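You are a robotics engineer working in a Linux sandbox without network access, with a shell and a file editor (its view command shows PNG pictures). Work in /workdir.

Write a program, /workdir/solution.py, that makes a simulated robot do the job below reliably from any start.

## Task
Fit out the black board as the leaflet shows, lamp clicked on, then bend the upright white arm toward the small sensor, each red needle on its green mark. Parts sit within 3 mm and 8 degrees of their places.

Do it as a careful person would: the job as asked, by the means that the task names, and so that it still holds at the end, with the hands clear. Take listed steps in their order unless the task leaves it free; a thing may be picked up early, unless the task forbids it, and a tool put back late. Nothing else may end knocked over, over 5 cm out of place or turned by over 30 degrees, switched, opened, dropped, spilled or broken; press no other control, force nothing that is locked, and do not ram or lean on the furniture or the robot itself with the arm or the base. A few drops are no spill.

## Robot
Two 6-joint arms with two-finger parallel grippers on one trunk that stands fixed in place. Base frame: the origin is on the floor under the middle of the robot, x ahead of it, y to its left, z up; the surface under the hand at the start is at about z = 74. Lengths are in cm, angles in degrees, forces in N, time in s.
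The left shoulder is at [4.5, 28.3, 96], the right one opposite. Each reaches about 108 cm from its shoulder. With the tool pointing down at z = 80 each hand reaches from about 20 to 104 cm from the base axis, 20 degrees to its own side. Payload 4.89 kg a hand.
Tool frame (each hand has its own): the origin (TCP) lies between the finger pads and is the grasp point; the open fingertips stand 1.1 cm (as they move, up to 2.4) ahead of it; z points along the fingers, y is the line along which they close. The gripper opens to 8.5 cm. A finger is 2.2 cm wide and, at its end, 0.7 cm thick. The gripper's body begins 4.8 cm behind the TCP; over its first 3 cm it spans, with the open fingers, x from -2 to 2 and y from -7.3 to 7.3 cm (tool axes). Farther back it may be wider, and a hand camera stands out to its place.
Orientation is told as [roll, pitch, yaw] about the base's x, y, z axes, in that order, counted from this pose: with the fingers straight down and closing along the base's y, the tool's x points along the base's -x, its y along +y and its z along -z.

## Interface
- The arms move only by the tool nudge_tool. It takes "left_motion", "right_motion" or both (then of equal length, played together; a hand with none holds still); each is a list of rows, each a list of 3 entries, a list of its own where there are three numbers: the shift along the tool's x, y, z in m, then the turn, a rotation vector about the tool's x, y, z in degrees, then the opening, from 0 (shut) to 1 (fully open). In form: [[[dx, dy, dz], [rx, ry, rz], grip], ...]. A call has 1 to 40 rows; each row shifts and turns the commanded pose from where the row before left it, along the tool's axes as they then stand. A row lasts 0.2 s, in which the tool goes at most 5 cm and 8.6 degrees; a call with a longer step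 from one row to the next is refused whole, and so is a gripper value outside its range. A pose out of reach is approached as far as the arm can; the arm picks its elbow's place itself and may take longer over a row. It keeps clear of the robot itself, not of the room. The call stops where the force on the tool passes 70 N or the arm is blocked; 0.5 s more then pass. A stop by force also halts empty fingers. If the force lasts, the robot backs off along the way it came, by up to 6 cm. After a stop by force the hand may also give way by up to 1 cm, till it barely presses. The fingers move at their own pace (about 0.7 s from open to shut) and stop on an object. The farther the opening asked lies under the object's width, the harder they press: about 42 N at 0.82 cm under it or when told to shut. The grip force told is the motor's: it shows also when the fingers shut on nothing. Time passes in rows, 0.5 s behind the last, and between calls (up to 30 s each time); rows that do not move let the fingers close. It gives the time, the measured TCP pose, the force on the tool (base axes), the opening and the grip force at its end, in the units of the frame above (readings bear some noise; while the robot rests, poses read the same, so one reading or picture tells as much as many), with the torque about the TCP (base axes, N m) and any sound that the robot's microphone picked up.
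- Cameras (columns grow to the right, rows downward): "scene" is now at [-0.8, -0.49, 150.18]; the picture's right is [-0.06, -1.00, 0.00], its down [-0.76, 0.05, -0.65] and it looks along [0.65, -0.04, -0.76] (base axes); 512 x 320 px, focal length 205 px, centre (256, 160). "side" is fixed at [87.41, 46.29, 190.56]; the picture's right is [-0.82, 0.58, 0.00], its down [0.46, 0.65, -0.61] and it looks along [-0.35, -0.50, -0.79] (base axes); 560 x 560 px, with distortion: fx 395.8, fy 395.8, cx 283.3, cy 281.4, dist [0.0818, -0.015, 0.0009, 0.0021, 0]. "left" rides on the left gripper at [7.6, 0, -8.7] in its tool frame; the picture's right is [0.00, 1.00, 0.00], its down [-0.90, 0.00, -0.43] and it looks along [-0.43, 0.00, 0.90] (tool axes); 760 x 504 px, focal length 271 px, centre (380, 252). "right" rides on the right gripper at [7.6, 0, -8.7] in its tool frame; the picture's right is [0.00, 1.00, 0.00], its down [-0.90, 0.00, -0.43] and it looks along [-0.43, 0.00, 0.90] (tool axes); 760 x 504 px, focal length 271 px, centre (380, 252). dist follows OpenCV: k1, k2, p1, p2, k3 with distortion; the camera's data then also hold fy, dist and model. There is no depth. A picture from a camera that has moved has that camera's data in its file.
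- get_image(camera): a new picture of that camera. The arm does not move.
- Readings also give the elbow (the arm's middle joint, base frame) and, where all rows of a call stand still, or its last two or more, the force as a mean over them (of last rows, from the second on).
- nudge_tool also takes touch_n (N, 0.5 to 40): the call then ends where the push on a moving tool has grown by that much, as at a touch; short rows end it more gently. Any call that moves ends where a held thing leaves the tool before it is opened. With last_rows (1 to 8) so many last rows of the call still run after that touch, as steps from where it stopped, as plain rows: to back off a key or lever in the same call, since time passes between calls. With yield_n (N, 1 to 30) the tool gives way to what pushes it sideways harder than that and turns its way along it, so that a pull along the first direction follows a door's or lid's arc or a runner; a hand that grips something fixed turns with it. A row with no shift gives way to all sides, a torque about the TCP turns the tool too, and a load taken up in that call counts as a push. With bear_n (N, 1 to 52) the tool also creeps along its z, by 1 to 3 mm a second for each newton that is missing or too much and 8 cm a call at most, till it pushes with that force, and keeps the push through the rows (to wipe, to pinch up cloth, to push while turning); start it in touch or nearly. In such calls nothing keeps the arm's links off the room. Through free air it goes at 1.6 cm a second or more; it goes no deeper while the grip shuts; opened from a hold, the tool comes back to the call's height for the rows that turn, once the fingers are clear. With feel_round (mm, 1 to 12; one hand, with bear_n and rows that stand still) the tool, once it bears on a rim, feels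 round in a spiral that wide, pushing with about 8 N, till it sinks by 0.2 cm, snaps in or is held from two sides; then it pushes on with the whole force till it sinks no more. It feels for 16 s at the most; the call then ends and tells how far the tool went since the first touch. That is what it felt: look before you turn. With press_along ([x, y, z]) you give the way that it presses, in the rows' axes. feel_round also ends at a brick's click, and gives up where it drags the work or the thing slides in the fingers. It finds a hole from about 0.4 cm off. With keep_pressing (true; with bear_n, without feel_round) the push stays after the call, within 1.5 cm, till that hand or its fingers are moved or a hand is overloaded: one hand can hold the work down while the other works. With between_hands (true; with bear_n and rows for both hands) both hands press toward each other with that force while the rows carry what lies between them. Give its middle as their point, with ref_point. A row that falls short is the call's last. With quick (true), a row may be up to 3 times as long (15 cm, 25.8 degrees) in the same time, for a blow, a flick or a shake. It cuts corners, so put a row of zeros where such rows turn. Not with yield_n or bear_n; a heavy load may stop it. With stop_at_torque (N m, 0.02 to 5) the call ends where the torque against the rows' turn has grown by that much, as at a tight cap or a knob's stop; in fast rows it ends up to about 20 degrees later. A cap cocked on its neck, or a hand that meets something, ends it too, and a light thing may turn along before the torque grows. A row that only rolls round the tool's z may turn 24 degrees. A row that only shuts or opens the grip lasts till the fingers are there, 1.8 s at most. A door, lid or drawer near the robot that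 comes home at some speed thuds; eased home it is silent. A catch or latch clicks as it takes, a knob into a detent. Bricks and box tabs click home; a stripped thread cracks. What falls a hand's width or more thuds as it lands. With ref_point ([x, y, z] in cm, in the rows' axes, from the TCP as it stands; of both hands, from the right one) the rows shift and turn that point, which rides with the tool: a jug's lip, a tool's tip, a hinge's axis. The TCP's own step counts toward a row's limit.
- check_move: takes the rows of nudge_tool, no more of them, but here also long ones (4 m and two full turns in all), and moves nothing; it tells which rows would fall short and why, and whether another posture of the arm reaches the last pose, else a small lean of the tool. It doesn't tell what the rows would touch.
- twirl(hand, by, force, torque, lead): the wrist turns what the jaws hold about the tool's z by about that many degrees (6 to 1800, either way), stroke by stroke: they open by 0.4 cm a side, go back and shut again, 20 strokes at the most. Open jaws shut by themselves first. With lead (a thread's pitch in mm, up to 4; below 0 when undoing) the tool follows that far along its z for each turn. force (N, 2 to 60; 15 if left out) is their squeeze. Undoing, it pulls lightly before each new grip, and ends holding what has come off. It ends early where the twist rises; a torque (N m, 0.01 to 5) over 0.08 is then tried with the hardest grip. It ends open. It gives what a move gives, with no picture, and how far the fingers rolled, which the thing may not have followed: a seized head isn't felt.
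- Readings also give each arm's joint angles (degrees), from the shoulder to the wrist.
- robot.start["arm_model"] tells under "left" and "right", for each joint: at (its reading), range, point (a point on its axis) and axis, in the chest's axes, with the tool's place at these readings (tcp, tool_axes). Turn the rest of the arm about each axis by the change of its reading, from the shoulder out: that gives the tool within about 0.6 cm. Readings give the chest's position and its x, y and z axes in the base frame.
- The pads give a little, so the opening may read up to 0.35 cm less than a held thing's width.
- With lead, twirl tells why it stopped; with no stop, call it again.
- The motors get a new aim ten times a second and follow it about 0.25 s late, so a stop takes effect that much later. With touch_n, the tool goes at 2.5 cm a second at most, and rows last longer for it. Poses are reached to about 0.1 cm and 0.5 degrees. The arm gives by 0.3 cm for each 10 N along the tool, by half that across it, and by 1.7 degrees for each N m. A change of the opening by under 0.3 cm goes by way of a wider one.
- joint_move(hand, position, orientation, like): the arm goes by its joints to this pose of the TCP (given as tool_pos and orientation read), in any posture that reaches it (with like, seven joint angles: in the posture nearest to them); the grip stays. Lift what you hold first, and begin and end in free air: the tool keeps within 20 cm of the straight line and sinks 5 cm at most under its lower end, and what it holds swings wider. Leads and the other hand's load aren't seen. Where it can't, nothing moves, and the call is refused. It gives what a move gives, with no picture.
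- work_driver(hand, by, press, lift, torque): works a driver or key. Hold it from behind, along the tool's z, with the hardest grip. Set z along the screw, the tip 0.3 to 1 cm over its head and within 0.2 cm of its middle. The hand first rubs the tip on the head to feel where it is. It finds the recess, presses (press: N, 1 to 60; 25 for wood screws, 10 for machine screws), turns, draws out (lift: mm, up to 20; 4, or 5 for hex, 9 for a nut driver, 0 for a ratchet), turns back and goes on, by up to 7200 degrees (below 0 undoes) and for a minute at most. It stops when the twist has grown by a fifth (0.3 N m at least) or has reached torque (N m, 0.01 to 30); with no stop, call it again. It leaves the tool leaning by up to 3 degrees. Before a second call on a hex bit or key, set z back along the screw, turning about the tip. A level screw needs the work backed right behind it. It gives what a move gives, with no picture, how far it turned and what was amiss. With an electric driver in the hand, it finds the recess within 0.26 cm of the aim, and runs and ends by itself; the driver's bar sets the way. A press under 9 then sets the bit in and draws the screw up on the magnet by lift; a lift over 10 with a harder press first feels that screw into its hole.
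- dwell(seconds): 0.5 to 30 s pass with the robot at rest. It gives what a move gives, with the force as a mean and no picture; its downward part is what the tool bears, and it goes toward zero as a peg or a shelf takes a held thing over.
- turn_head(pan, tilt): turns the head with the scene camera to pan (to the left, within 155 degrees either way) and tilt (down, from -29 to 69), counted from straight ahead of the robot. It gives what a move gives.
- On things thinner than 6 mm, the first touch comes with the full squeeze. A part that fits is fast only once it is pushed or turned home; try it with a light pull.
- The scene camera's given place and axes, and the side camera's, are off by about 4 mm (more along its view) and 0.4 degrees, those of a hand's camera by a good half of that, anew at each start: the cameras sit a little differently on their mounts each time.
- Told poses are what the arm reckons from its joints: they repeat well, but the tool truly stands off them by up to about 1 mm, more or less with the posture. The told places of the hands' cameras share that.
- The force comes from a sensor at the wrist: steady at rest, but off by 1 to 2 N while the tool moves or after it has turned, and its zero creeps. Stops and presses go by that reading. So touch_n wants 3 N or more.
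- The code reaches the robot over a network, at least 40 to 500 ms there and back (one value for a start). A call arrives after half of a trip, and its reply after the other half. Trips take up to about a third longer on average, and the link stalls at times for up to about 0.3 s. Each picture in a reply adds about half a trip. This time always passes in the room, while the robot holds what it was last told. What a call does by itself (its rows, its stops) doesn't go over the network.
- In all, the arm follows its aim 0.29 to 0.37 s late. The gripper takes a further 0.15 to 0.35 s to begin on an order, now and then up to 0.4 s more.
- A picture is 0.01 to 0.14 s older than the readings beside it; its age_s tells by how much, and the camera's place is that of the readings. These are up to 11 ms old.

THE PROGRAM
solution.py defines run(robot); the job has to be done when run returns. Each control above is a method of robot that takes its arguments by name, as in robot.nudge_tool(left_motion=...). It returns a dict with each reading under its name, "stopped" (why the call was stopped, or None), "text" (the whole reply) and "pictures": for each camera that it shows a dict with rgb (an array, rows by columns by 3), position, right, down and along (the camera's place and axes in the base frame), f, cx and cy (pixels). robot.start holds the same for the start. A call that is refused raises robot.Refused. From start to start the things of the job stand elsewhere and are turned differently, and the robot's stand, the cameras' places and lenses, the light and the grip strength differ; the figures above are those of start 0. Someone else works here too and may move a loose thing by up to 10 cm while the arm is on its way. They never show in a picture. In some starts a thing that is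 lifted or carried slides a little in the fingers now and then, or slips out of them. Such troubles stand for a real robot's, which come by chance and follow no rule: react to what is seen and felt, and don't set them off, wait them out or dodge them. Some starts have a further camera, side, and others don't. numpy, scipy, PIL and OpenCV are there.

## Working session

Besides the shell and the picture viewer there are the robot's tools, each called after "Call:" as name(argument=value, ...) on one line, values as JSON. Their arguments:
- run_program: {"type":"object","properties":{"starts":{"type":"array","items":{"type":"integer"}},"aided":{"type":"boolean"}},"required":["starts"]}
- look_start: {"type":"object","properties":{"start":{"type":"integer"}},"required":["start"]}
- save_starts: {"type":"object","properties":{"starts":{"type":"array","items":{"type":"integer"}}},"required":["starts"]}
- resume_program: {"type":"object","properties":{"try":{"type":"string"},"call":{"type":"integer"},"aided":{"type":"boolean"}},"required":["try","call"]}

Start 0 reads:
time: 0.0
left_tool_pos: [64.09, 21.95, 101.54]
left_orientation: [-0.1, 0.0, -0.1]
left_force: [0.0, 0.0, 0.0]
left_moment: [0.0, 0.0, 0.0]
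left_width: 8.51
left_grasp_force: 0.0
left_joint angles: [6.4, 16.8, 0.0, 89.4, 106.3, 89.9, 6.4]
left_elbow: [18.19, 39.88, 136.7]
right_tool_pos: [60.22, -38.39, 101.53]
right_orientation: [-0.1, -0.1, -0.1]
right_force: [0.0, 0.0, 0.0]
right_moment: [0.0, 0.0, 0.0]
right_width: 8.51
right_grasp_force: 0.1
right_joint angles: [-10.4, 7.4, 0.0, 101.1, 108.7, 90.1, -10.4]
right_elbow: [11.52, -42.31, 138.1]
chest position: [0.01, -0.0, 95.98]
chest axes: [[1.0, -0.0004, 0.0], [0.0004, 1.0, 0.0], [0.0, 0.0, 1.0]]
head pan, tilt: [-3.7, 49.6]
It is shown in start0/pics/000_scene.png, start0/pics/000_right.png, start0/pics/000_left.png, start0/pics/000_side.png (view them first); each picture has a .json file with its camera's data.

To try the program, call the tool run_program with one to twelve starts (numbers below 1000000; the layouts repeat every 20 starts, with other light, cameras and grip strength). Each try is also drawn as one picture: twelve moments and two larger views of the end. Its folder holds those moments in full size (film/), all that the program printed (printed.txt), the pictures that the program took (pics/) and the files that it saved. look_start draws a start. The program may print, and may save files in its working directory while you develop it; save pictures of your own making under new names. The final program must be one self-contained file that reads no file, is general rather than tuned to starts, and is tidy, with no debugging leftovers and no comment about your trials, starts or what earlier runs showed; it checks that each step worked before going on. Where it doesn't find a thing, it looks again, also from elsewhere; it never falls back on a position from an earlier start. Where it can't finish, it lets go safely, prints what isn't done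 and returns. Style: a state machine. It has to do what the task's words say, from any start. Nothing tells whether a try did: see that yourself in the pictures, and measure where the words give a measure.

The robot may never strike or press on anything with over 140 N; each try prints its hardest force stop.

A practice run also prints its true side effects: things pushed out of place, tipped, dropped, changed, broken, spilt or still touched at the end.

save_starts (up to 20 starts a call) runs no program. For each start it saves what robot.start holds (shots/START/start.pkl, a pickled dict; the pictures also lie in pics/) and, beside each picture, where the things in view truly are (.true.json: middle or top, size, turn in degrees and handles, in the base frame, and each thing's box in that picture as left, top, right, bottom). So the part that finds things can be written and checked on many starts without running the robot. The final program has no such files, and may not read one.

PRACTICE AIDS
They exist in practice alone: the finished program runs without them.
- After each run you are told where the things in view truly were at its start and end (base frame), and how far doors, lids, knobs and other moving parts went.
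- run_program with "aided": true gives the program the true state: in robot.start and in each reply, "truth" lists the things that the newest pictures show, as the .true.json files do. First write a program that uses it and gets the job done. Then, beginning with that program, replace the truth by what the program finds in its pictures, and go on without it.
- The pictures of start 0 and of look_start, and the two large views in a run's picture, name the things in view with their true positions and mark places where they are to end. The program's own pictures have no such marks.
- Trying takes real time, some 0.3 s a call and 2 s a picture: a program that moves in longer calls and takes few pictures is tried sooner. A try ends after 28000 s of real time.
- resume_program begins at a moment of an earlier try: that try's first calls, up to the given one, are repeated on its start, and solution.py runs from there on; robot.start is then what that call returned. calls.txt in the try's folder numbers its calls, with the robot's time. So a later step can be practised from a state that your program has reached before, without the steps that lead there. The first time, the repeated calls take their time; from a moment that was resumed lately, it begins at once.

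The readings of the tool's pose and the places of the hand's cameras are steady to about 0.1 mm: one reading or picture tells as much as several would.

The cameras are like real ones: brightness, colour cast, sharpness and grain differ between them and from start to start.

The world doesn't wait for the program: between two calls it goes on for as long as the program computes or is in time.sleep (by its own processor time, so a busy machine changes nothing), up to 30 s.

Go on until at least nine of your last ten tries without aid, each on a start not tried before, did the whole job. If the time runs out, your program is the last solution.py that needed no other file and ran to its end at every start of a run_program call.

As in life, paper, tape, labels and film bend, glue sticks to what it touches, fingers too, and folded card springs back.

```bash
cd /workdir; ls -laR . | head -60; nproc; free -g; python3 -c "import cv2, scipy, numpy; print(cv2.__version__, scipy.__version__, numpy.__version__)"; pip list 2>/dev/null
```

```text
.:
total 16
drwxr-xr-x  4 agent agent 4096 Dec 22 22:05 .
drwxr-xr-x 22 root  root  4096 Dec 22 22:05 ..
drwxr-xr-x  2 agent agent 4096 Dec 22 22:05 pics
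drwxr-xr-x  3 agent agent 4096 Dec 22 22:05 start0

./pics:
total 8
drwxr-xr-x 2 agent agent 4096 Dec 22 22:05 .
drwxr-xr-x 4 agent agent 4096 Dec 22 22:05 ..

./start0:
total 12
drwxr-xr-x 3 agent agent 4096 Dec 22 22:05 .
drwxr-xr-x 4 agent agent 4096 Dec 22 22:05 ..
drwxr-xr-x 2 agent agent 4096 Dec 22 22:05 pics

./start0/pics:
total 1756
drwxr-xr-x 2 agent agent   4096 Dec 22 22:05 .
drwxr-xr-x 3 agent agent   4096 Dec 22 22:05 ..
-rw-r--r-- 1 agent agent    193 Jan  1  1970 000_left.json
-rw-r--r-- 1 agent agent 557997 Jan  1  1970 000_left.png
-rw-r--r-- 1 agent agent    195 Jan  1  1970 000_right.json
-rw-r--r-- 1 agent agent 485607 Jan  1  1970 000_right.png
-rw-r--r-- 1 agent agent    193 Jan  1  1970 000_scene.json
-rw-r--r-- 1 agent agent 268958 Jan  1  1970 000_scene.png
-rw-r--r-- 1 agent agent    270 Jan  1  1970 000_side.json
-rw-r--r-- 1 agent agent 454085 Jan  1  1970 000_side.png
2
               total        used        free      shared  buff/cache   available
Mem:               3           0           3           0           0           3
Swap:              0           0           0
4.12.0 1.16.1 2.3.5
```

View /workdir/start0/pics/000_scene.png

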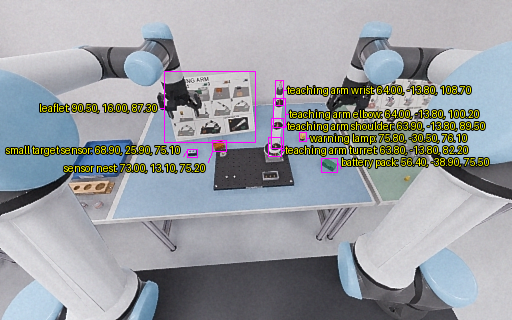

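View /workdir/start0/pics/000_right.png

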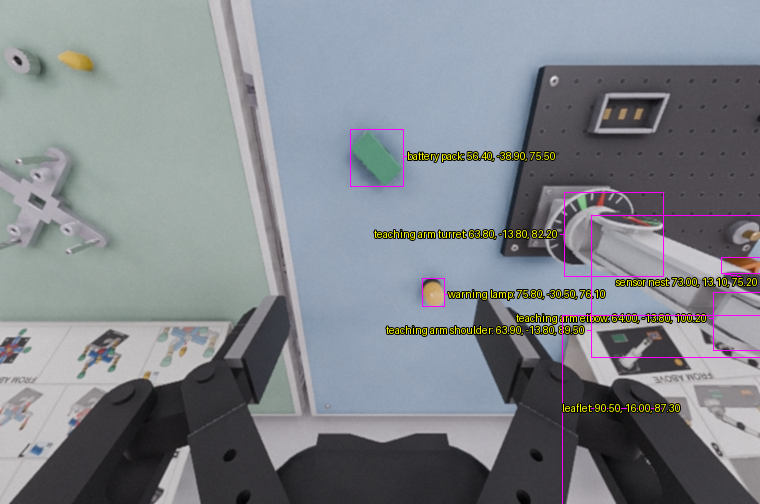

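View /workdir/start0/pics/000_left.png

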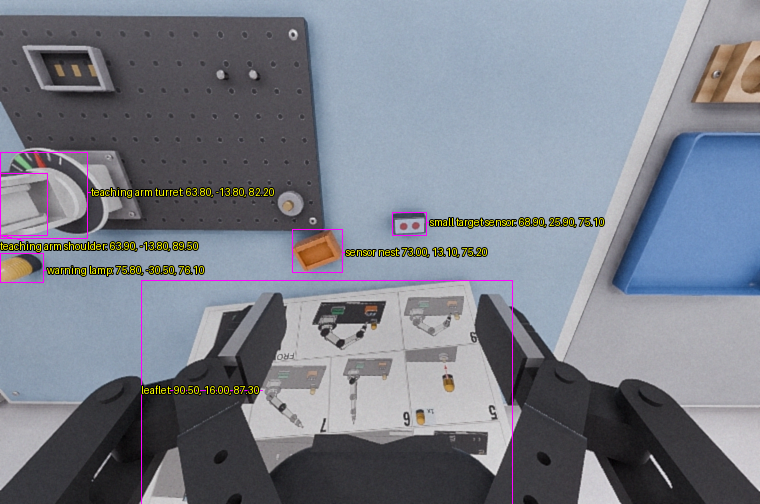

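View /workdir/start0/pics/000_side.png

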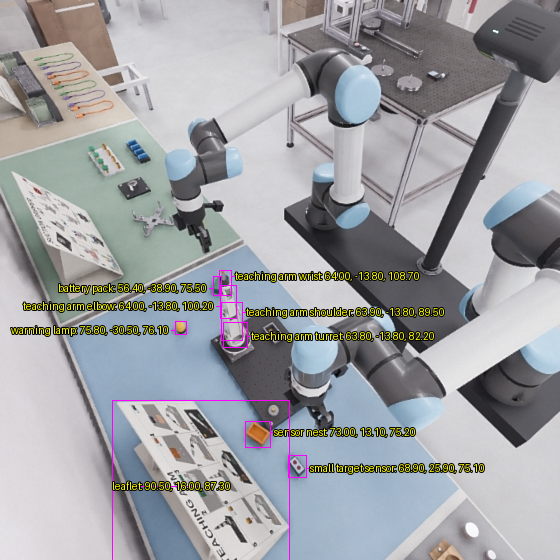

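Call:
save_starts(starts=[0,1,2,3,4,5,6,7,8,9,10,11,12,13,14,15,16,17,18,19])

```text
shots/0: start.pkl, pics/000_scene.true.json, pics/000_right.true.json, pics/000_left.true.json, pics/000_side.true.json
shots/1: start.pkl, pics/000_scene.true.json, pics/000_right.true.json, pics/000_left.true.json, pics/000_side.true.json
shots/2: start.pkl, pics/000_scene.true.json, pics/000_right.true.json, pics/000_left.true.json, pics/000_side.true.json
shots/3: start.pkl, pics/000_scene.true.json, pics/000_right.true.json, pics/000_left.true.json, pics/000_side.true.json
shots/4: start.pkl, pics/000_scene.true.json, pics/000_right.true.json, pics/000_left.true.json, pics/000_side.true.json
shots/5: start.pkl, pics/000_scene.true.json, pics/000_right.true.json, pics/000_left.true.json, pics/000_side.true.json
shots/6: start.pkl, pics/000_scene.true.json, pics/000_right.true.json, pics/000_left.true.json, pics/000_side.true.json
shots/7: start.pkl, pics/000_scene.true.json, pics/000_right.true.json, pics/000_left.true.json, pics/000_side.true.json
shots/8: start.pkl, pics/000_scene.true.json, pics/000_right.true.json, pics/000_left.true.json, pics/000_side.true.json
shots/9: start.pkl, pics/000_scene.true.json, pics/000_right.true.json, pics/000_left.true.json, pics/000_side.true.json
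shots/10: start.pkl, pics/000_scene.true.json, pics/000_right.true.json, pics/000_left.true.json, pics/000_side.true.json
shots/11: start.pkl, pics/000_scene.true.json, pics/000_right.true.json, pics/000_left.true.json, pics/000_side.true.json
shots/12: start.pkl, pics/000_scene.true.json, pics/000_right.true.json, pics/000_left.true.json, pics/000_side.true.json
shots/13: start.pkl, pics/000_scene.true.json, pics/000_right.true.json, pics/000_left.true.json, pics/000_side.true.json
shots/14: start.pkl, pics/000_scene.true.json, pics/000_right.true.json, pics/000_left.true.json, pics/000_side.true.json
shots/15: start.pkl, pics/000_scene.true.json, pics/000_right.true.json, pics/000_left.true.json, pics/000_side.true.json
shots/16: start.pkl, pics/000_scene.true.json, pics/000_right.true.json, pics/000_left.true.json, pics/000_side.true.json
shots/17: start.pkl, pics/000_scene.true.json, pics/000_right.true.json, pics/000_left.true.json, pics/000_side.true.json
shots/18: start.pkl, pics/000_scene.true.json, pics/000_right.true.json, pics/000_left.true.json, pics/000_side.true.json
shots/19: start.pkl, pics/000_scene.true.json, pics/000_right.true.json, pics/000_left.true.json, pics/000_side.true.json
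```

```bash
cd /workdir; cat start0/pics/*.json; ls -R shots | head -40; cat shots/0/pics/*scene*.true.json
```

```text
{"position": [56.55, 22.03, 110.34], "right": [0.0015, 1.0, -0.0003], "down": [0.9019, -0.0012, 0.432], "along": [0.432, -0.0009, -0.9019], "f": 270.7, "cx": 380.0, "cy": 252.0, "age_s": 0.087}{"position": [52.62, -38.43, 110.25], "right": [0.0017, 1.0, -0.001], "down": [0.9013, -0.0011, 0.4331], "along": [0.4331, -0.0017, -0.9013], "f": 270.7, "cx": 380.0, "cy": 252.0, "age_s": 0.084}{"position": [-0.8, -0.49, 150.18], "right": [-0.0643, -0.9979, 0.0], "down": [-0.76, 0.049, -0.6481], "along": [0.6468, -0.0417, -0.7615], "f": 204.6, "cx": 256.0, "cy": 160.0, "age_s": 0.071}{"position": [87.41, 46.29, 190.56], "right": [-0.8179, 0.5753, 0.0], "down": [0.4553, 0.6473, -0.6114], "along": [-0.3517, -0.5, -0.7914], "f": 395.8, "cx": 283.3, "cy": 281.4, "fy": 395.8, "dist": [0.0818, -0.015, 0.0009, 0.0021, 0], "model": "radial", "age_s": 0.062}shots:
0
1
10
11
12
13
14
15
16
17
18
19
2
3
4
5
6
7
8
9

shots/0:
pics
start.pkl

shots/0/pics:
000_left.json
000_left.png
000_left.true.json
000_right.json
000_right.png
000_right.true.json
000_scene.json
000_scene.png
000_scene.true.json
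000_side.json
000_side.png
000_side.true.json

{"time_s": 0.0, "things": [{"name": "battery pack", "centre": [56.4, -38.9, 75.5], "size": [6.0, 3.0, 3.0], "yaw": 43.0, "tilt": 0, "foot_top_z": [74.0, 77.0], "box": [321, 158, 337, 172]}, {"name": "sensor nest", "centre": [73.0, 13.1, 75.2], "size": [5.6, 3.8, 2.5], "yaw": 112.0, "tilt": 0, "foot_top_z": [74.0, 76.5], "box": [212, 140, 226, 151]}, {"name": "small target sensor", "centre": [68.9, 25.9, 75.1], "size": [4.4, 2.4, 2.2], "yaw": 94.0, "tilt": 0, "foot_top_z": [74.0, 76.2], "box": [187, 149, 197, 157]}, {"name": "warning lamp", "centre": [75.8, -30.5, 76.1], "size": [3.0, 3.0, 4.2], "yaw": 166.0, "tilt": 0, "foot_top_z": [74.0, 78.2], "box": [299, 132, 306, 141]}, {"name": "teaching arm elbow", "centre": [64.0, -13.8, 100.2], "moves": "turns", "axis": [-1.0, 0.0, 0.0], "pivot": [64.0, -13.8, 96.0], "now": -0.0, "shut_open": [-15.0, 90.0], "box": [273, 98, 285, 127]}, {"name": "teaching arm wrist", "centre": [64.0, -13.8, 108.7], "moves": "turns", "axis": [-1.0, 0.0, 0.0], "pivot": [64.0, -13.8, 106.0], "now": -0.0, "shut_open": [-15.0, 90.0], "box": [275, 80, 283, 105]}, {"name": "teaching arm shoulder", "centre": [63.9, -13.8, 89.5], "moves": "turns", "axis": [-1.0, 0.0, 0.0], "pivot": [64.0, -13.8, 84.5], "now": 0.0, "shut_open": [-15.0, 60.0], "box": [271, 118, 283, 148]}, {"name": "teaching arm turret", "centre": [63.8, -13.8, 82.2], "moves": "turns", "axis": [0.0, 0.0, 1.0], "pivot": [64.0, -13.8, 80.3], "now": 0.0, "shut_open": [-30.0, 60.0], "box": [268, 137, 281, 156]}, {"name": "leaflet", "centre": [90.5, 16.0, 87.3], "size": [42.0, 19.3, 26.5], "yaw": -83.0, "tilt": 0, "foot_top_z": [74.0, 100.5], "box": [164, 71, 255, 142]}]}
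```

```bash
cd /workdir; cat > /tmp/a.py <<'E'
import json,pickle,numpy as np
for s in range(20):
    st=pickle.load(open(f'shots/{s}/start.pkl','rb'))
    th={}
    for c in ['scene','left','right','side']:
        for t in json.load(open(f'shots/{s}/pics/000_{c}.true.json'))['things']: th[t['name']]=t
    print(s, st['left_tool_pos'],st['right_tool_pos'], [ (k,v['f']) for k,v in st['pictures'].items()], st.get('head pan, tilt'))
    for n,t in th.items():
        if 'size' in t: print('    ',n,t['centre'],t['size'],t['yaw'])
        elif 'shoulder' in n or 'turret' in n: print('    ',n,t['axis'],t['pivot'],t['now'],t['shut_open'])
print(st.keys()); print(st['text']); print(st['arm_model'])
E
python3 /tmp/a.py
python3 - <<'E'
from PIL import Image
for k in range(2):
  W=Image.new('RGB',(1600,1500))
  for s in range(10):
    im=Image.open(f'/workdir/shots/{s+10*k}/pics/000_scene.png').crop((130,50,396,237)).resize((532,374),Image.LANCZOS)
    W.paste(im,((s%3)*533,(s//3)*375))
  W.save(f'/tmp/m{k}.png')
E
```

```text
0 [64.09, 21.95, 101.54] [60.22, -38.39, 101.53] [('scene', 204.6), ('right', 270.7), ('left', 270.7), ('side', 395.8)] [-3.7, 49.6]
     battery pack [56.4, -38.9, 75.5] [6.0, 3.0, 3.0] 43.0
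     sensor nest [73.0, 13.1, 75.2] [5.6, 3.8, 2.5] 112.0
     small target sensor [68.9, 25.9, 75.1] [4.4, 2.4, 2.2] 94.0
     warning lamp [75.8, -30.5, 76.1] [3.0, 3.0, 4.2] 166.0
     teaching arm shoulder [-1.0, 0.0, 0.0] [64.0, -13.8, 84.5] 0.0 [-15.0, 60.0]
     teaching arm turret [0.0, 0.0, 1.0] [64.0, -13.8, 80.3] 0.0 [-30.0, 60.0]
     leaflet [90.5, 16.0, 87.3] [42.0, 19.3, 26.5] -83.0
1 [62.53, 25.75, 106.45] [62.19, -24.05, 110.46] [('scene', 236.2), ('right', 270.7), ('left', 270.7), ('side', 364.2)] [-1.2, 50.8]
     battery pack [50.3, -3.0, 75.5] [6.0, 3.0, 3.0] 94.0
     sensor nest [59.0, 28.3, 75.2] [5.6, 3.8, 2.5] -71.0
     small target sensor [55.4, 15.3, 75.1] [4.4, 2.4, 2.2] 144.0
     warning lamp [49.4, -19.1, 76.1] [3.0, 3.0, 4.2] -74.0
     teaching arm shoulder [-1.0, 0.0, 0.0] [69.0, -18.8, 84.5] 0.0 [-15.0, 60.0]
     teaching arm turret [0.0, 0.0, 1.0] [69.0, -18.8, 80.3] 0.0 [-30.0, 60.0]
     leaflet [94.3, 8.4, 87.3] [42.0, 19.3, 26.5] -72.0
     large setting master [48.1, 55.2, 75.8] [3.0, 3.0, 3.6] -90.0
2 [65.45, 43.17, 102.33] [55.98, -3.71, 102.04] [('scene', 223.3), ('right', 270.7), ('left', 270.7), ('side', 368.8)] [16.6, 55.7]
     battery pack [46.3, -14.3, 75.5] [6.0, 3.0, 3.0] 44.0
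     sensor nest [46.5, 34.7, 75.2] [5.6, 3.8, 2.5] 123.0
     small target sensor [60.0, 38.6, 75.1] [4.4, 2.4, 2.2] -98.0
     warning lamp [42.5, -2.5, 76.1] [3.0, 3.0, 4.2] 2.0
     teaching arm shoulder [-1.0, 0.0, 0.0] [64.0, -3.8, 84.5] 0.0 [-15.0, 60.0]
     teaching arm turret [0.0, 0.0, 1.0] [64.0, -3.8, 80.3] 0.0 [-30.0, 60.0]
     leaflet [79.8, 18.0, 87.3] [42.0, 19.3, 26.5] -89.0
3 [51.74, 21.56, 109.81] [51.27, -22.61, 101.2] [('scene', 257.4), ('right', 270.7), ('left', 270.7), ('side', 389.9)] [-3.8, 48.8]
     battery pack [52.4, -22.6, 75.5] [6.0, 3.0, 3.0] -154.0
     sensor nest [62.9, 26.5, 75.2] [5.6, 3.8, 2.5] -152.0
     small target sensor [75.3, 16.1, 75.1] [4.4, 2.4, 2.2] 4.0
     warning lamp [55.5, -1.3, 76.1] [3.0, 3.0, 4.2] -80.0
     teaching arm shoulder [-1.0, 0.0, 0.0] [74.0, -13.8, 84.5] 0.0 [-15.0, 60.0]
     teaching arm turret [0.0, 0.0, 1.0] [74.0, -13.8, 80.3] 0.0 [-30.0, 60.0]
4 [57.91, 46.01, 104.98] [55.99, 1.9, 105.32] [('scene', 202.1), ('right', 270.7), ('left', 270.7), ('side', 388.8)] [17.2, 54.5]
     battery pack [51.2, -10.9, 75.5] [6.0, 3.0, 3.0] -23.0
     sensor nest [50.0, 47.8, 75.2] [5.6, 3.8, 2.5] 164.0
     small target sensor [46.1, 37.6, 75.1] [4.4, 2.4, 2.2] 153.0
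     warning lamp [41.1, 3.8, 76.1] [3.0, 3.0, 4.2] -51.0
     teaching arm shoulder [-1.0, 0.0, 0.0] [64.0, 1.2, 84.5] 0.0 [-15.0, 60.0]
     teaching arm turret [0.0, 0.0, 1.0] [64.0, 1.2, 80.3] 0.0 [-30.0, 60.0]
     leaflet [86.8, 32.5, 87.3] [42.0, 19.3, 26.5] -106.0
     large setting master [43.1, 75.2, 75.8] [3.0, 3.0, 3.6] -90.0
5 [54.68, 37.4, 106.4] [54.36, -13.62, 105.05] [('scene', 195.8), ('right', 270.7), ('left', 270.7), ('side', 379.3)] [4.8, 54.1]
     battery pack [43.2, 1.5, 75.5] [6.0, 3.0, 3.0] -48.0
     sensor nest [55.4, 27.4, 75.2] [5.6, 3.8, 2.5] 75.0
     small target sensor [43.1, 37.9, 75.1] [4.4, 2.4, 2.2] 79.0
     warning lamp [50.9, -21.7, 76.1] [3.0, 3.0, 4.2] 77.0
     teaching arm shoulder [-1.0, 0.0, 0.0] [64.0, -8.8, 84.5] 0.0 [-15.0, 60.0]
     teaching arm turret [0.0, 0.0, 1.0] [64.0, -8.8, 80.3] 0.0 [-30.0, 60.0]
     leaflet [83.2, 19.4, 87.3] [42.0, 19.3, 26.5] -86.0
     large setting master [43.1, 65.2, 75.8] [3.0, 3.0, 3.6] -90.0
6 [54.88, 46.93, 103.1] [47.19, -4.23, 110.42] [('scene', 265.0), ('right', 270.7), ('left', 270.7), ('side', 367.3)] [10.7, 52.0]
     battery pack [60.6, -19.2, 75.5] [6.0, 3.0, 3.0] 28.0
     sensor nest [48.7, 25.8, 75.2] [5.6, 3.8, 2.5] -6.0
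     small target sensor [60.8, 41.1, 75.1] [4.4, 2.4, 2.2] -7.0
     warning lamp [46.8, 9.8, 76.1] [3.0, 3.0, 4.2] -147.0
     teaching arm shoulder [-1.0, 0.0, 0.0] [69.0, -3.8, 84.5] 0.0 [-15.0, 60.0]
     teaching arm turret [0.0, 0.0, 1.0] [69.0, -3.8, 80.3] 0.0 [-30.0, 60.0]
     large setting master [48.1, 70.2, 75.8] [3.0, 3.0, 3.6] -90.0
7 [59.93, 31.6, 100.96] [59.94, -21.19, 107.9] [('scene', 248.5), ('right', 270.7), ('left', 270.7), ('side', 376.6)] [10.5, 54.2]
     battery pack [47.6, -15.7, 75.5] [6.0, 3.0, 3.0] 20.0
     sensor nest [53.9, 29.9, 75.2] [5.6, 3.8, 2.5] 79.0
     small target sensor [55.9, 45.2, 75.1] [4.4, 2.4, 2.2] 83.0
     warning lamp [58.3, -22.3, 76.1] [3.0, 3.0, 4.2] -8.0
     teaching arm shoulder [-1.0, 0.0, 0.0] [64.0, -3.8, 84.5] 0.0 [-15.0, 60.0]
     teaching arm turret [0.0, 0.0, 1.0] [64.0, -3.8, 80.3] 0.0 [-30.0, 60.0]
     leaflet [89.7, 39.4, 87.3] [42.0, 19.3, 26.5] -86.0
8 [55.7, 29.65, 100.26] [58.81, -29.24, 101.31] [('scene', 236.6), ('right', 270.7), ('left', 270.7), ('side', 443.9)] [-6.6, 53.3]
     battery pack [55.5, -34.4, 75.5] [6.0, 3.0, 3.0] 169.0
     sensor nest [63.9, 27.4, 75.2] [5.6, 3.8, 2.5] 159.0
     small target sensor [47.0, 23.7, 75.1] [4.4, 2.4, 2.2] -91.0
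     warning lamp [41.6, -15.4, 76.1] [3.0, 3.0, 4.2] 78.0
     teaching arm shoulder [-1.0, 0.0, 0.0] [64.0, -13.7, 84.5] 0.0 [-15.0, 60.0]
     teaching arm turret [0.0, 0.0, 1.0] [64.0, -13.7, 80.3] 0.0 [-30.0, 60.0]
     leaflet [81.4, 7.6, 87.3] [42.0, 19.3, 26.5] -83.0
     large setting master [43.1, 60.2, 75.8] [3.0, 3.0, 3.6] -90.0
9 [54.27, 14.05, 101.22] [67.12, -44.49, 105.17] [('scene', 221.9), ('right', 270.7), ('left', 270.7), ('side', 399.6)] [-3.4, 50.7]
     battery pack [64.0, -44.0, 75.5] [6.0, 3.0, 3.0] 127.0
     sensor nest [58.5, 20.0, 75.2] [5.6, 3.8, 2.5] 82.0
     small target sensor [68.0, 17.3, 75.1] [4.4, 2.4, 2.2] 37.0
     warning lamp [49.3, -10.9, 76.1] [3.0, 3.0, 4.2] 91.0
     teaching arm shoulder [-1.0, 0.0, 0.0] [69.0, -18.8, 84.5] 0.0 [-15.0, 60.0]
     teaching arm turret [0.0, 0.0, 1.0] [69.0, -18.8, 80.3] 0.0 [-30.0, 60.0]
     leaflet [91.7, 19.1, 87.3] [42.0, 19.3, 26.5] -98.0
10 [59.7, 36.1, 106.61] [52.4, -19.83, 108.37] [('scene', 240.1), ('right', 270.7), ('left', 270.7), ('side', 363.6)] [9.5, 47.5]
     battery pack [74.2, -19.3, 75.5] [6.0, 3.0, 3.0] 4.0
     sensor nest [67.6, 24.7, 75.2] [5.6, 3.8, 2.5] 45.0
     small target sensor [80.8, 34.9, 75.1] [4.4, 2.4, 2.2] 144.0
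     warning lamp [60.3, -11.3, 76.1] [3.0, 3.0, 4.2] 13.0
     teaching arm shoulder [-1.0, 0.0, 0.0] [79.0, -8.7, 84.5] 0.0 [-15.0, 60.0]
     teaching arm turret [0.0, 0.0, 1.0] [79.0, -8.7, 80.3] 0.0 [-30.0, 60.0]
     large setting master [58.1, 65.2, 75.8] [3.0, 3.0, 3.6] -90.0
11 [65.13, 37.92, 101.8] [54.24, -14.16, 100.39] [('scene', 224.6), ('right', 270.7), ('left', 270.7), ('side', 405.9)] [13.0, 52.3]
     battery pack [47.3, -3.7, 75.5] [6.0, 3.0, 3.0] -106.0
     sensor nest [47.4, 33.9, 75.2] [5.6, 3.8, 2.5] -143.0
     small target sensor [72.5, 27.9, 75.1] [4.4, 2.4, 2.2] 113.0
     warning lamp [63.2, -17.6, 76.1] [3.0, 3.0, 4.2] -151.0
     teaching arm shoulder [-1.0, 0.0, 0.0] [69.0, -3.8, 84.5] 0.0 [-15.0, 60.0]
     teaching arm turret [0.0, 0.0, 1.0] [69.0, -3.8, 80.3] 0.0 [-30.0, 60.0]
     leaflet [91.6, 37.9, 87.3] [42.0, 19.3, 26.5] -83.0
     large setting master [48.1, 70.2, 75.8] [3.0, 3.0, 3.6] -90.0
12 [63.89, 35.33, 102.86] [61.06, -11.1, 104.31] [('scene', 263.7), ('right', 270.7), ('left', 270.7), ('side', 278.4)] [8.9, 52.3]
     battery pack [70.6, -20.2, 75.5] [6.0, 3.0, 3.0] 160.0
     sensor nest [50.0, 28.0, 75.2] [5.6, 3.8, 2.5] -97.0
     small target sensor [65.8, 38.3, 75.1] [4.4, 2.4, 2.2] 28.0
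     warning lamp [43.5, -3.4, 76.1] [3.0, 3.0, 4.2] 86.0
     teaching arm shoulder [-1.0, 0.0, 0.0] [64.0, -3.8, 84.5] 0.0 [-15.0, 60.0]
     teaching arm turret [0.0, 0.0, 1.0] [64.0, -3.8, 80.3] 0.0 [-30.0, 60.0]
     leaflet [87.1, 27.6, 87.3] [42.0, 19.3, 26.5] -106.0
13 [58.56, 52.01, 106.61] [55.71, -5.95, 106.55] [('scene', 247.6), ('right', 270.7), ('left', 270.7), ('side', 299.3)] [12.2, 50.0]
     battery pack [81.4, -1.2, 75.5] [6.0, 3.0, 3.0] -5.0
     sensor nest [45.7, 26.8, 75.2] [5.6, 3.8, 2.5] -164.0
     small target sensor [69.3, 43.9, 75.1] [4.4, 2.4, 2.2] 29.0
     warning lamp [48.6, -6.6, 76.1] [3.0, 3.0, 4.2] -21.0
     teaching arm shoulder [-1.0, 0.0, 0.0] [69.0, 1.2, 84.5] 0.0 [-15.0, 60.0]
     teaching arm turret [0.0, 0.0, 1.0] [69.0, 1.2, 80.3] 0.0 [-30.0, 60.0]
     large setting master [48.1, 75.2, 75.8] [3.0, 3.0, 3.6] -90.0
14 [61.79, 25.3, 108.91] [66.87, -32.64, 100.27] [('scene', 204.3), ('right', 270.7), ('left', 270.7), ('side', 294.0)] [3.0, 48.2]
     battery pack [54.6, -18.6, 75.5] [6.0, 3.0, 3.0] -78.0
     sensor nest [82.0, 29.1, 75.2] [5.6, 3.8, 2.5] 107.0
     small target sensor [52.6, 11.1, 75.1] [4.4, 2.4, 2.2] 102.0
     warning lamp [62.8, -28.7, 76.1] [3.0, 3.0, 4.2] 34.0
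     teaching arm shoulder [-1.0, 0.0, 0.0] [74.0, -8.8, 84.5] 0.0 [-15.0, 60.0]
     teaching arm turret [0.0, 0.0, 1.0] [74.0, -8.8, 80.3] 0.0 [-30.0, 60.0]
15 [68.34, 21.85, 101.98] [64.7, -34.63, 103.8] [('scene', 246.5), ('right', 270.7), ('left', 270.7), ('side', 372.6)] [-7.2, 48.4]
     battery pack [66.8, -37.7, 75.5] [6.0, 3.0, 3.0] -123.0
     sensor nest [55.8, 11.7, 75.2] [5.6, 3.8, 2.5] 146.0
     small target sensor [69.7, 18.5, 75.1] [4.4, 2.4, 2.2] 105.0
     warning lamp [60.5, -6.1, 76.1] [3.0, 3.0, 4.2] 110.0
     teaching arm shoulder [-1.0, 0.0, 0.0] [79.0, -13.8, 84.5] 0.0 [-15.0, 60.0]
     teaching arm turret [0.0, 0.0, 1.0] [79.0, -13.8, 80.3] 0.0 [-30.0, 60.0]
     leaflet [102.9, 12.7, 87.3] [42.0, 19.3, 26.5] -82.0
16 [57.21, 30.69, 105.29] [62.13, -14.83, 103.01] [('scene', 194.8), ('right', 270.7), ('left', 270.7), ('side', 426.3)] [16.8, 56.4]
     battery pack [66.9, -17.5, 75.5] [6.0, 3.0, 3.0] -88.0
     sensor nest [55.6, 44.5, 75.2] [5.6, 3.8, 2.5] -158.0
     small target sensor [41.9, 27.4, 75.1] [4.4, 2.4, 2.2] 116.0
     warning lamp [44.4, -17.7, 76.1] [3.0, 3.0, 4.2] -102.0
     teaching arm shoulder [-1.0, 0.0, 0.0] [64.0, 1.2, 84.5] 0.0 [-15.0, 60.0]
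     teaching arm turret [0.0, 0.0, 1.0] [64.0, 1.2, 80.3] 0.0 [-30.0, 60.0]
     leaflet [83.2, 22.2, 87.3] [42.0, 19.3, 26.5] -95.0
17 [52.41, 32.51, 105.32] [55.09, -10.38, 101.18] [('scene', 215.1), ('right', 270.7), ('left', 270.7), ('side', 369.2)] [3.9, 53.7]
     battery pack [43.4, -18.5, 75.5] [6.0, 3.0, 3.0] -133.0
     sensor nest [53.2, 43.1, 75.2] [5.6, 3.8, 2.5] 110.0
     small target sensor [68.5, 39.8, 75.1] [4.4, 2.4, 2.2] -125.0
     warning lamp [61.9, -16.4, 76.1] [3.0, 3.0, 4.2] -120.0
     teaching arm shoulder [-1.0, 0.0, 0.0] [64.0, -3.8, 84.5] 0.0 [-15.0, 60.0]
     teaching arm turret [0.0, 0.0, 1.0] [64.0, -3.8, 80.3] 0.0 [-30.0, 60.0]
     leaflet [86.0, 31.3, 87.3] [42.0, 19.3, 26.5] -98.0
18 [56.57, 29.61, 110.14] [58.72, -26.59, 110.32] [('scene', 205.6), ('right', 270.7), ('left', 270.7), ('side', 287.3)] [-1.8, 47.3]
     battery pack [57.1, 1.7, 75.5] [6.0, 3.0, 3.0] -51.0
     sensor nest [58.2, 16.4, 75.2] [5.6, 3.8, 2.5] -33.0
     small target sensor [78.6, 21.4, 75.1] [4.4, 2.4, 2.2] -1.0
     warning lamp [61.3, -27.5, 76.1] [3.0, 3.0, 4.2] 123.0
     teaching arm shoulder [-1.0, 0.0, 0.0] [79.0, -13.8, 84.5] 0.0 [-15.0, 60.0]
     teaching arm turret [0.0, 0.0, 1.0] [79.0, -13.8, 80.3] 0.0 [-30.0, 60.0]
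19 [65.56, 13.41, 100.93] [49.49, -39.14, 107.02] [('scene', 230.6), ('right', 270.7), ('left', 270.7), ('side', 435.6)] [-7.4, 53.3]
     battery pack [44.5, -27.6, 75.5] [6.0, 3.0, 3.0] 155.0
     sensor nest [43.3, 10.5, 75.2] [5.6, 3.8, 2.5] 48.0
     small target sensor [44.2, -3.5, 75.1] [4.4, 2.4, 2.2] -151.0
     warning lamp [69.4, -26.3, 76.1] [3.0, 3.0, 4.2] 104.0
     teaching arm shoulder [-1.0, 0.0, 0.0] [64.0, -13.8, 84.5] 0.0 [-15.0, 60.0]
     leaflet [81.4, 31.2, 87.3] [42.0, 19.3, 26.5] -72.0
     teaching arm turret [0.0, 0.0, 1.0] [64.0, -13.8, 80.3] 0.0 [-30.0, 60.0]
dict_keys(['stopped', 'text', 'time', 'left_tool_pos', 'left_orientation', 'left_force', 'left_moment', 'left_width', 'left_grasp_force', 'left_joint angles', 'left_elbow', 'right_tool_pos', 'right_orientation', 'right_force', 'right_moment', 'right_width', 'right_grasp_force', 'right_joint angles', 'right_elbow', 'chest position', 'chest axes', 'head pan, tilt', 'pictures', 'arm_model'])
time: 0.0
left_tool_pos: [65.56, 13.41, 100.93]
left_orientation: [0.0, 0.0, 0.0]
left_force: [0.0, 0.0, 0.0]
left_moment: [0.0, 0.0, 0.0]
left_width: 8.52
left_grasp_force: 0.0
left_joint angles: [13.9, 23.2, 0.0, 81.4, 104.6, 90.0, 13.9]
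left_elbow: [22.09, 37.31, 135.1]
right_tool_pos: [49.49, -39.14, 107.02]
right_orientation: [-0.2, 0.0, 0.0]
right_force: [0.0, 0.0, 0.0]
right_moment: [0.0, 0.0, 0.0]
right_width: 8.52
right_grasp_force: 0.1
right_joint angles: [-14.0, -9.7, 0.0, 109.5, 99.9, 90.1, -14.1]
right_elbow: [-0.79, -39.6, 137.89]
chest position: [-0.0, -0.01, 96.0]
chest axes: [[1.0, -0.0004, 0.0], [0.0004, 1.0, 0.0], [0.0, 0.0, 1.0]]
head pan, tilt: [-7.4, 53.3]
{'left': {'at': [13.93, 23.21, 0.0, 81.44, 104.63, 90.04, 13.91], 'range': [[-170.0, 170.0], [-95.0, 112.0], [0.0, 0.0], [2.0, 164.0], [-66.0, 273.0], [-170.0, 170.0], [-175.0, 175.0]], 'point': [[6.0, 42.0, 0.0], [2.68, 28.61, 0.0], [2.68, 28.61, 0.0], [22.09, 37.29, 39.06], [58.9, 28.16, 29.15], [55.84, 15.83, 29.15], [65.55, 13.43, 19.14]], 'axis': [[0.0, 0.0, -1.0], [0.2407, 0.9706, 0.0], [0.0, 0.0, 0.0], [0.2407, 0.9706, 0.0], [-0.2407, -0.9706, 0.0], [0.9706, -0.2407, -0.0004], [0.0002, -0.0007, 1.0]], 'slides': [False, False, False, False, False, False, False], 'tcp': [65.54, 13.44, 4.94], 'tool_axes': [[-1.0, 0.0004, 0.0002], [0.0004, 1.0, 0.0007], [-0.0002, 0.0007, -1.0]]}, 'right': {'at': [-14.05, -9.69, 0.0, 109.49, 99.88, 90.14, -14.11], 'range': [[-170.0, 170.0], [-95.0, 112.0], [0.0, 0.0], [2.0, 164.0], [-66.0, 273.0], [-170.0, 170.0], [-175.0, 175.0]], 'point': [[6.0, -42.0, 0.0], [9.35, -28.61, 0.0], [9.35, -28.61, 0.0], [-0.77, -39.58, 41.89], [36.7, -48.96, 35.22], [39.78, -36.64, 35.22], [49.49, -39.1, 25.24]], 'axis': [[0.0, 0.0, 1.0], [0.2427, 0.9701, 0.0], [0.0, 0.0, 0.0], [0.2427, 0.9701, 0.0], [-0.2427, -0.9701, 0.0], [-0.9701, 0.2427, -0.0014], [0.0008, -0.0027, -1.0]], 'slides': [False, False, False, False, False, False, False], 'tcp': [49.5, -39.13, 11.03], 'tool_axes': [[-1.0, -0.0012, -0.0008], [-0.0012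, 1.0, -0.0027], [0.0008, -0.0027, -1.0]]}}
```

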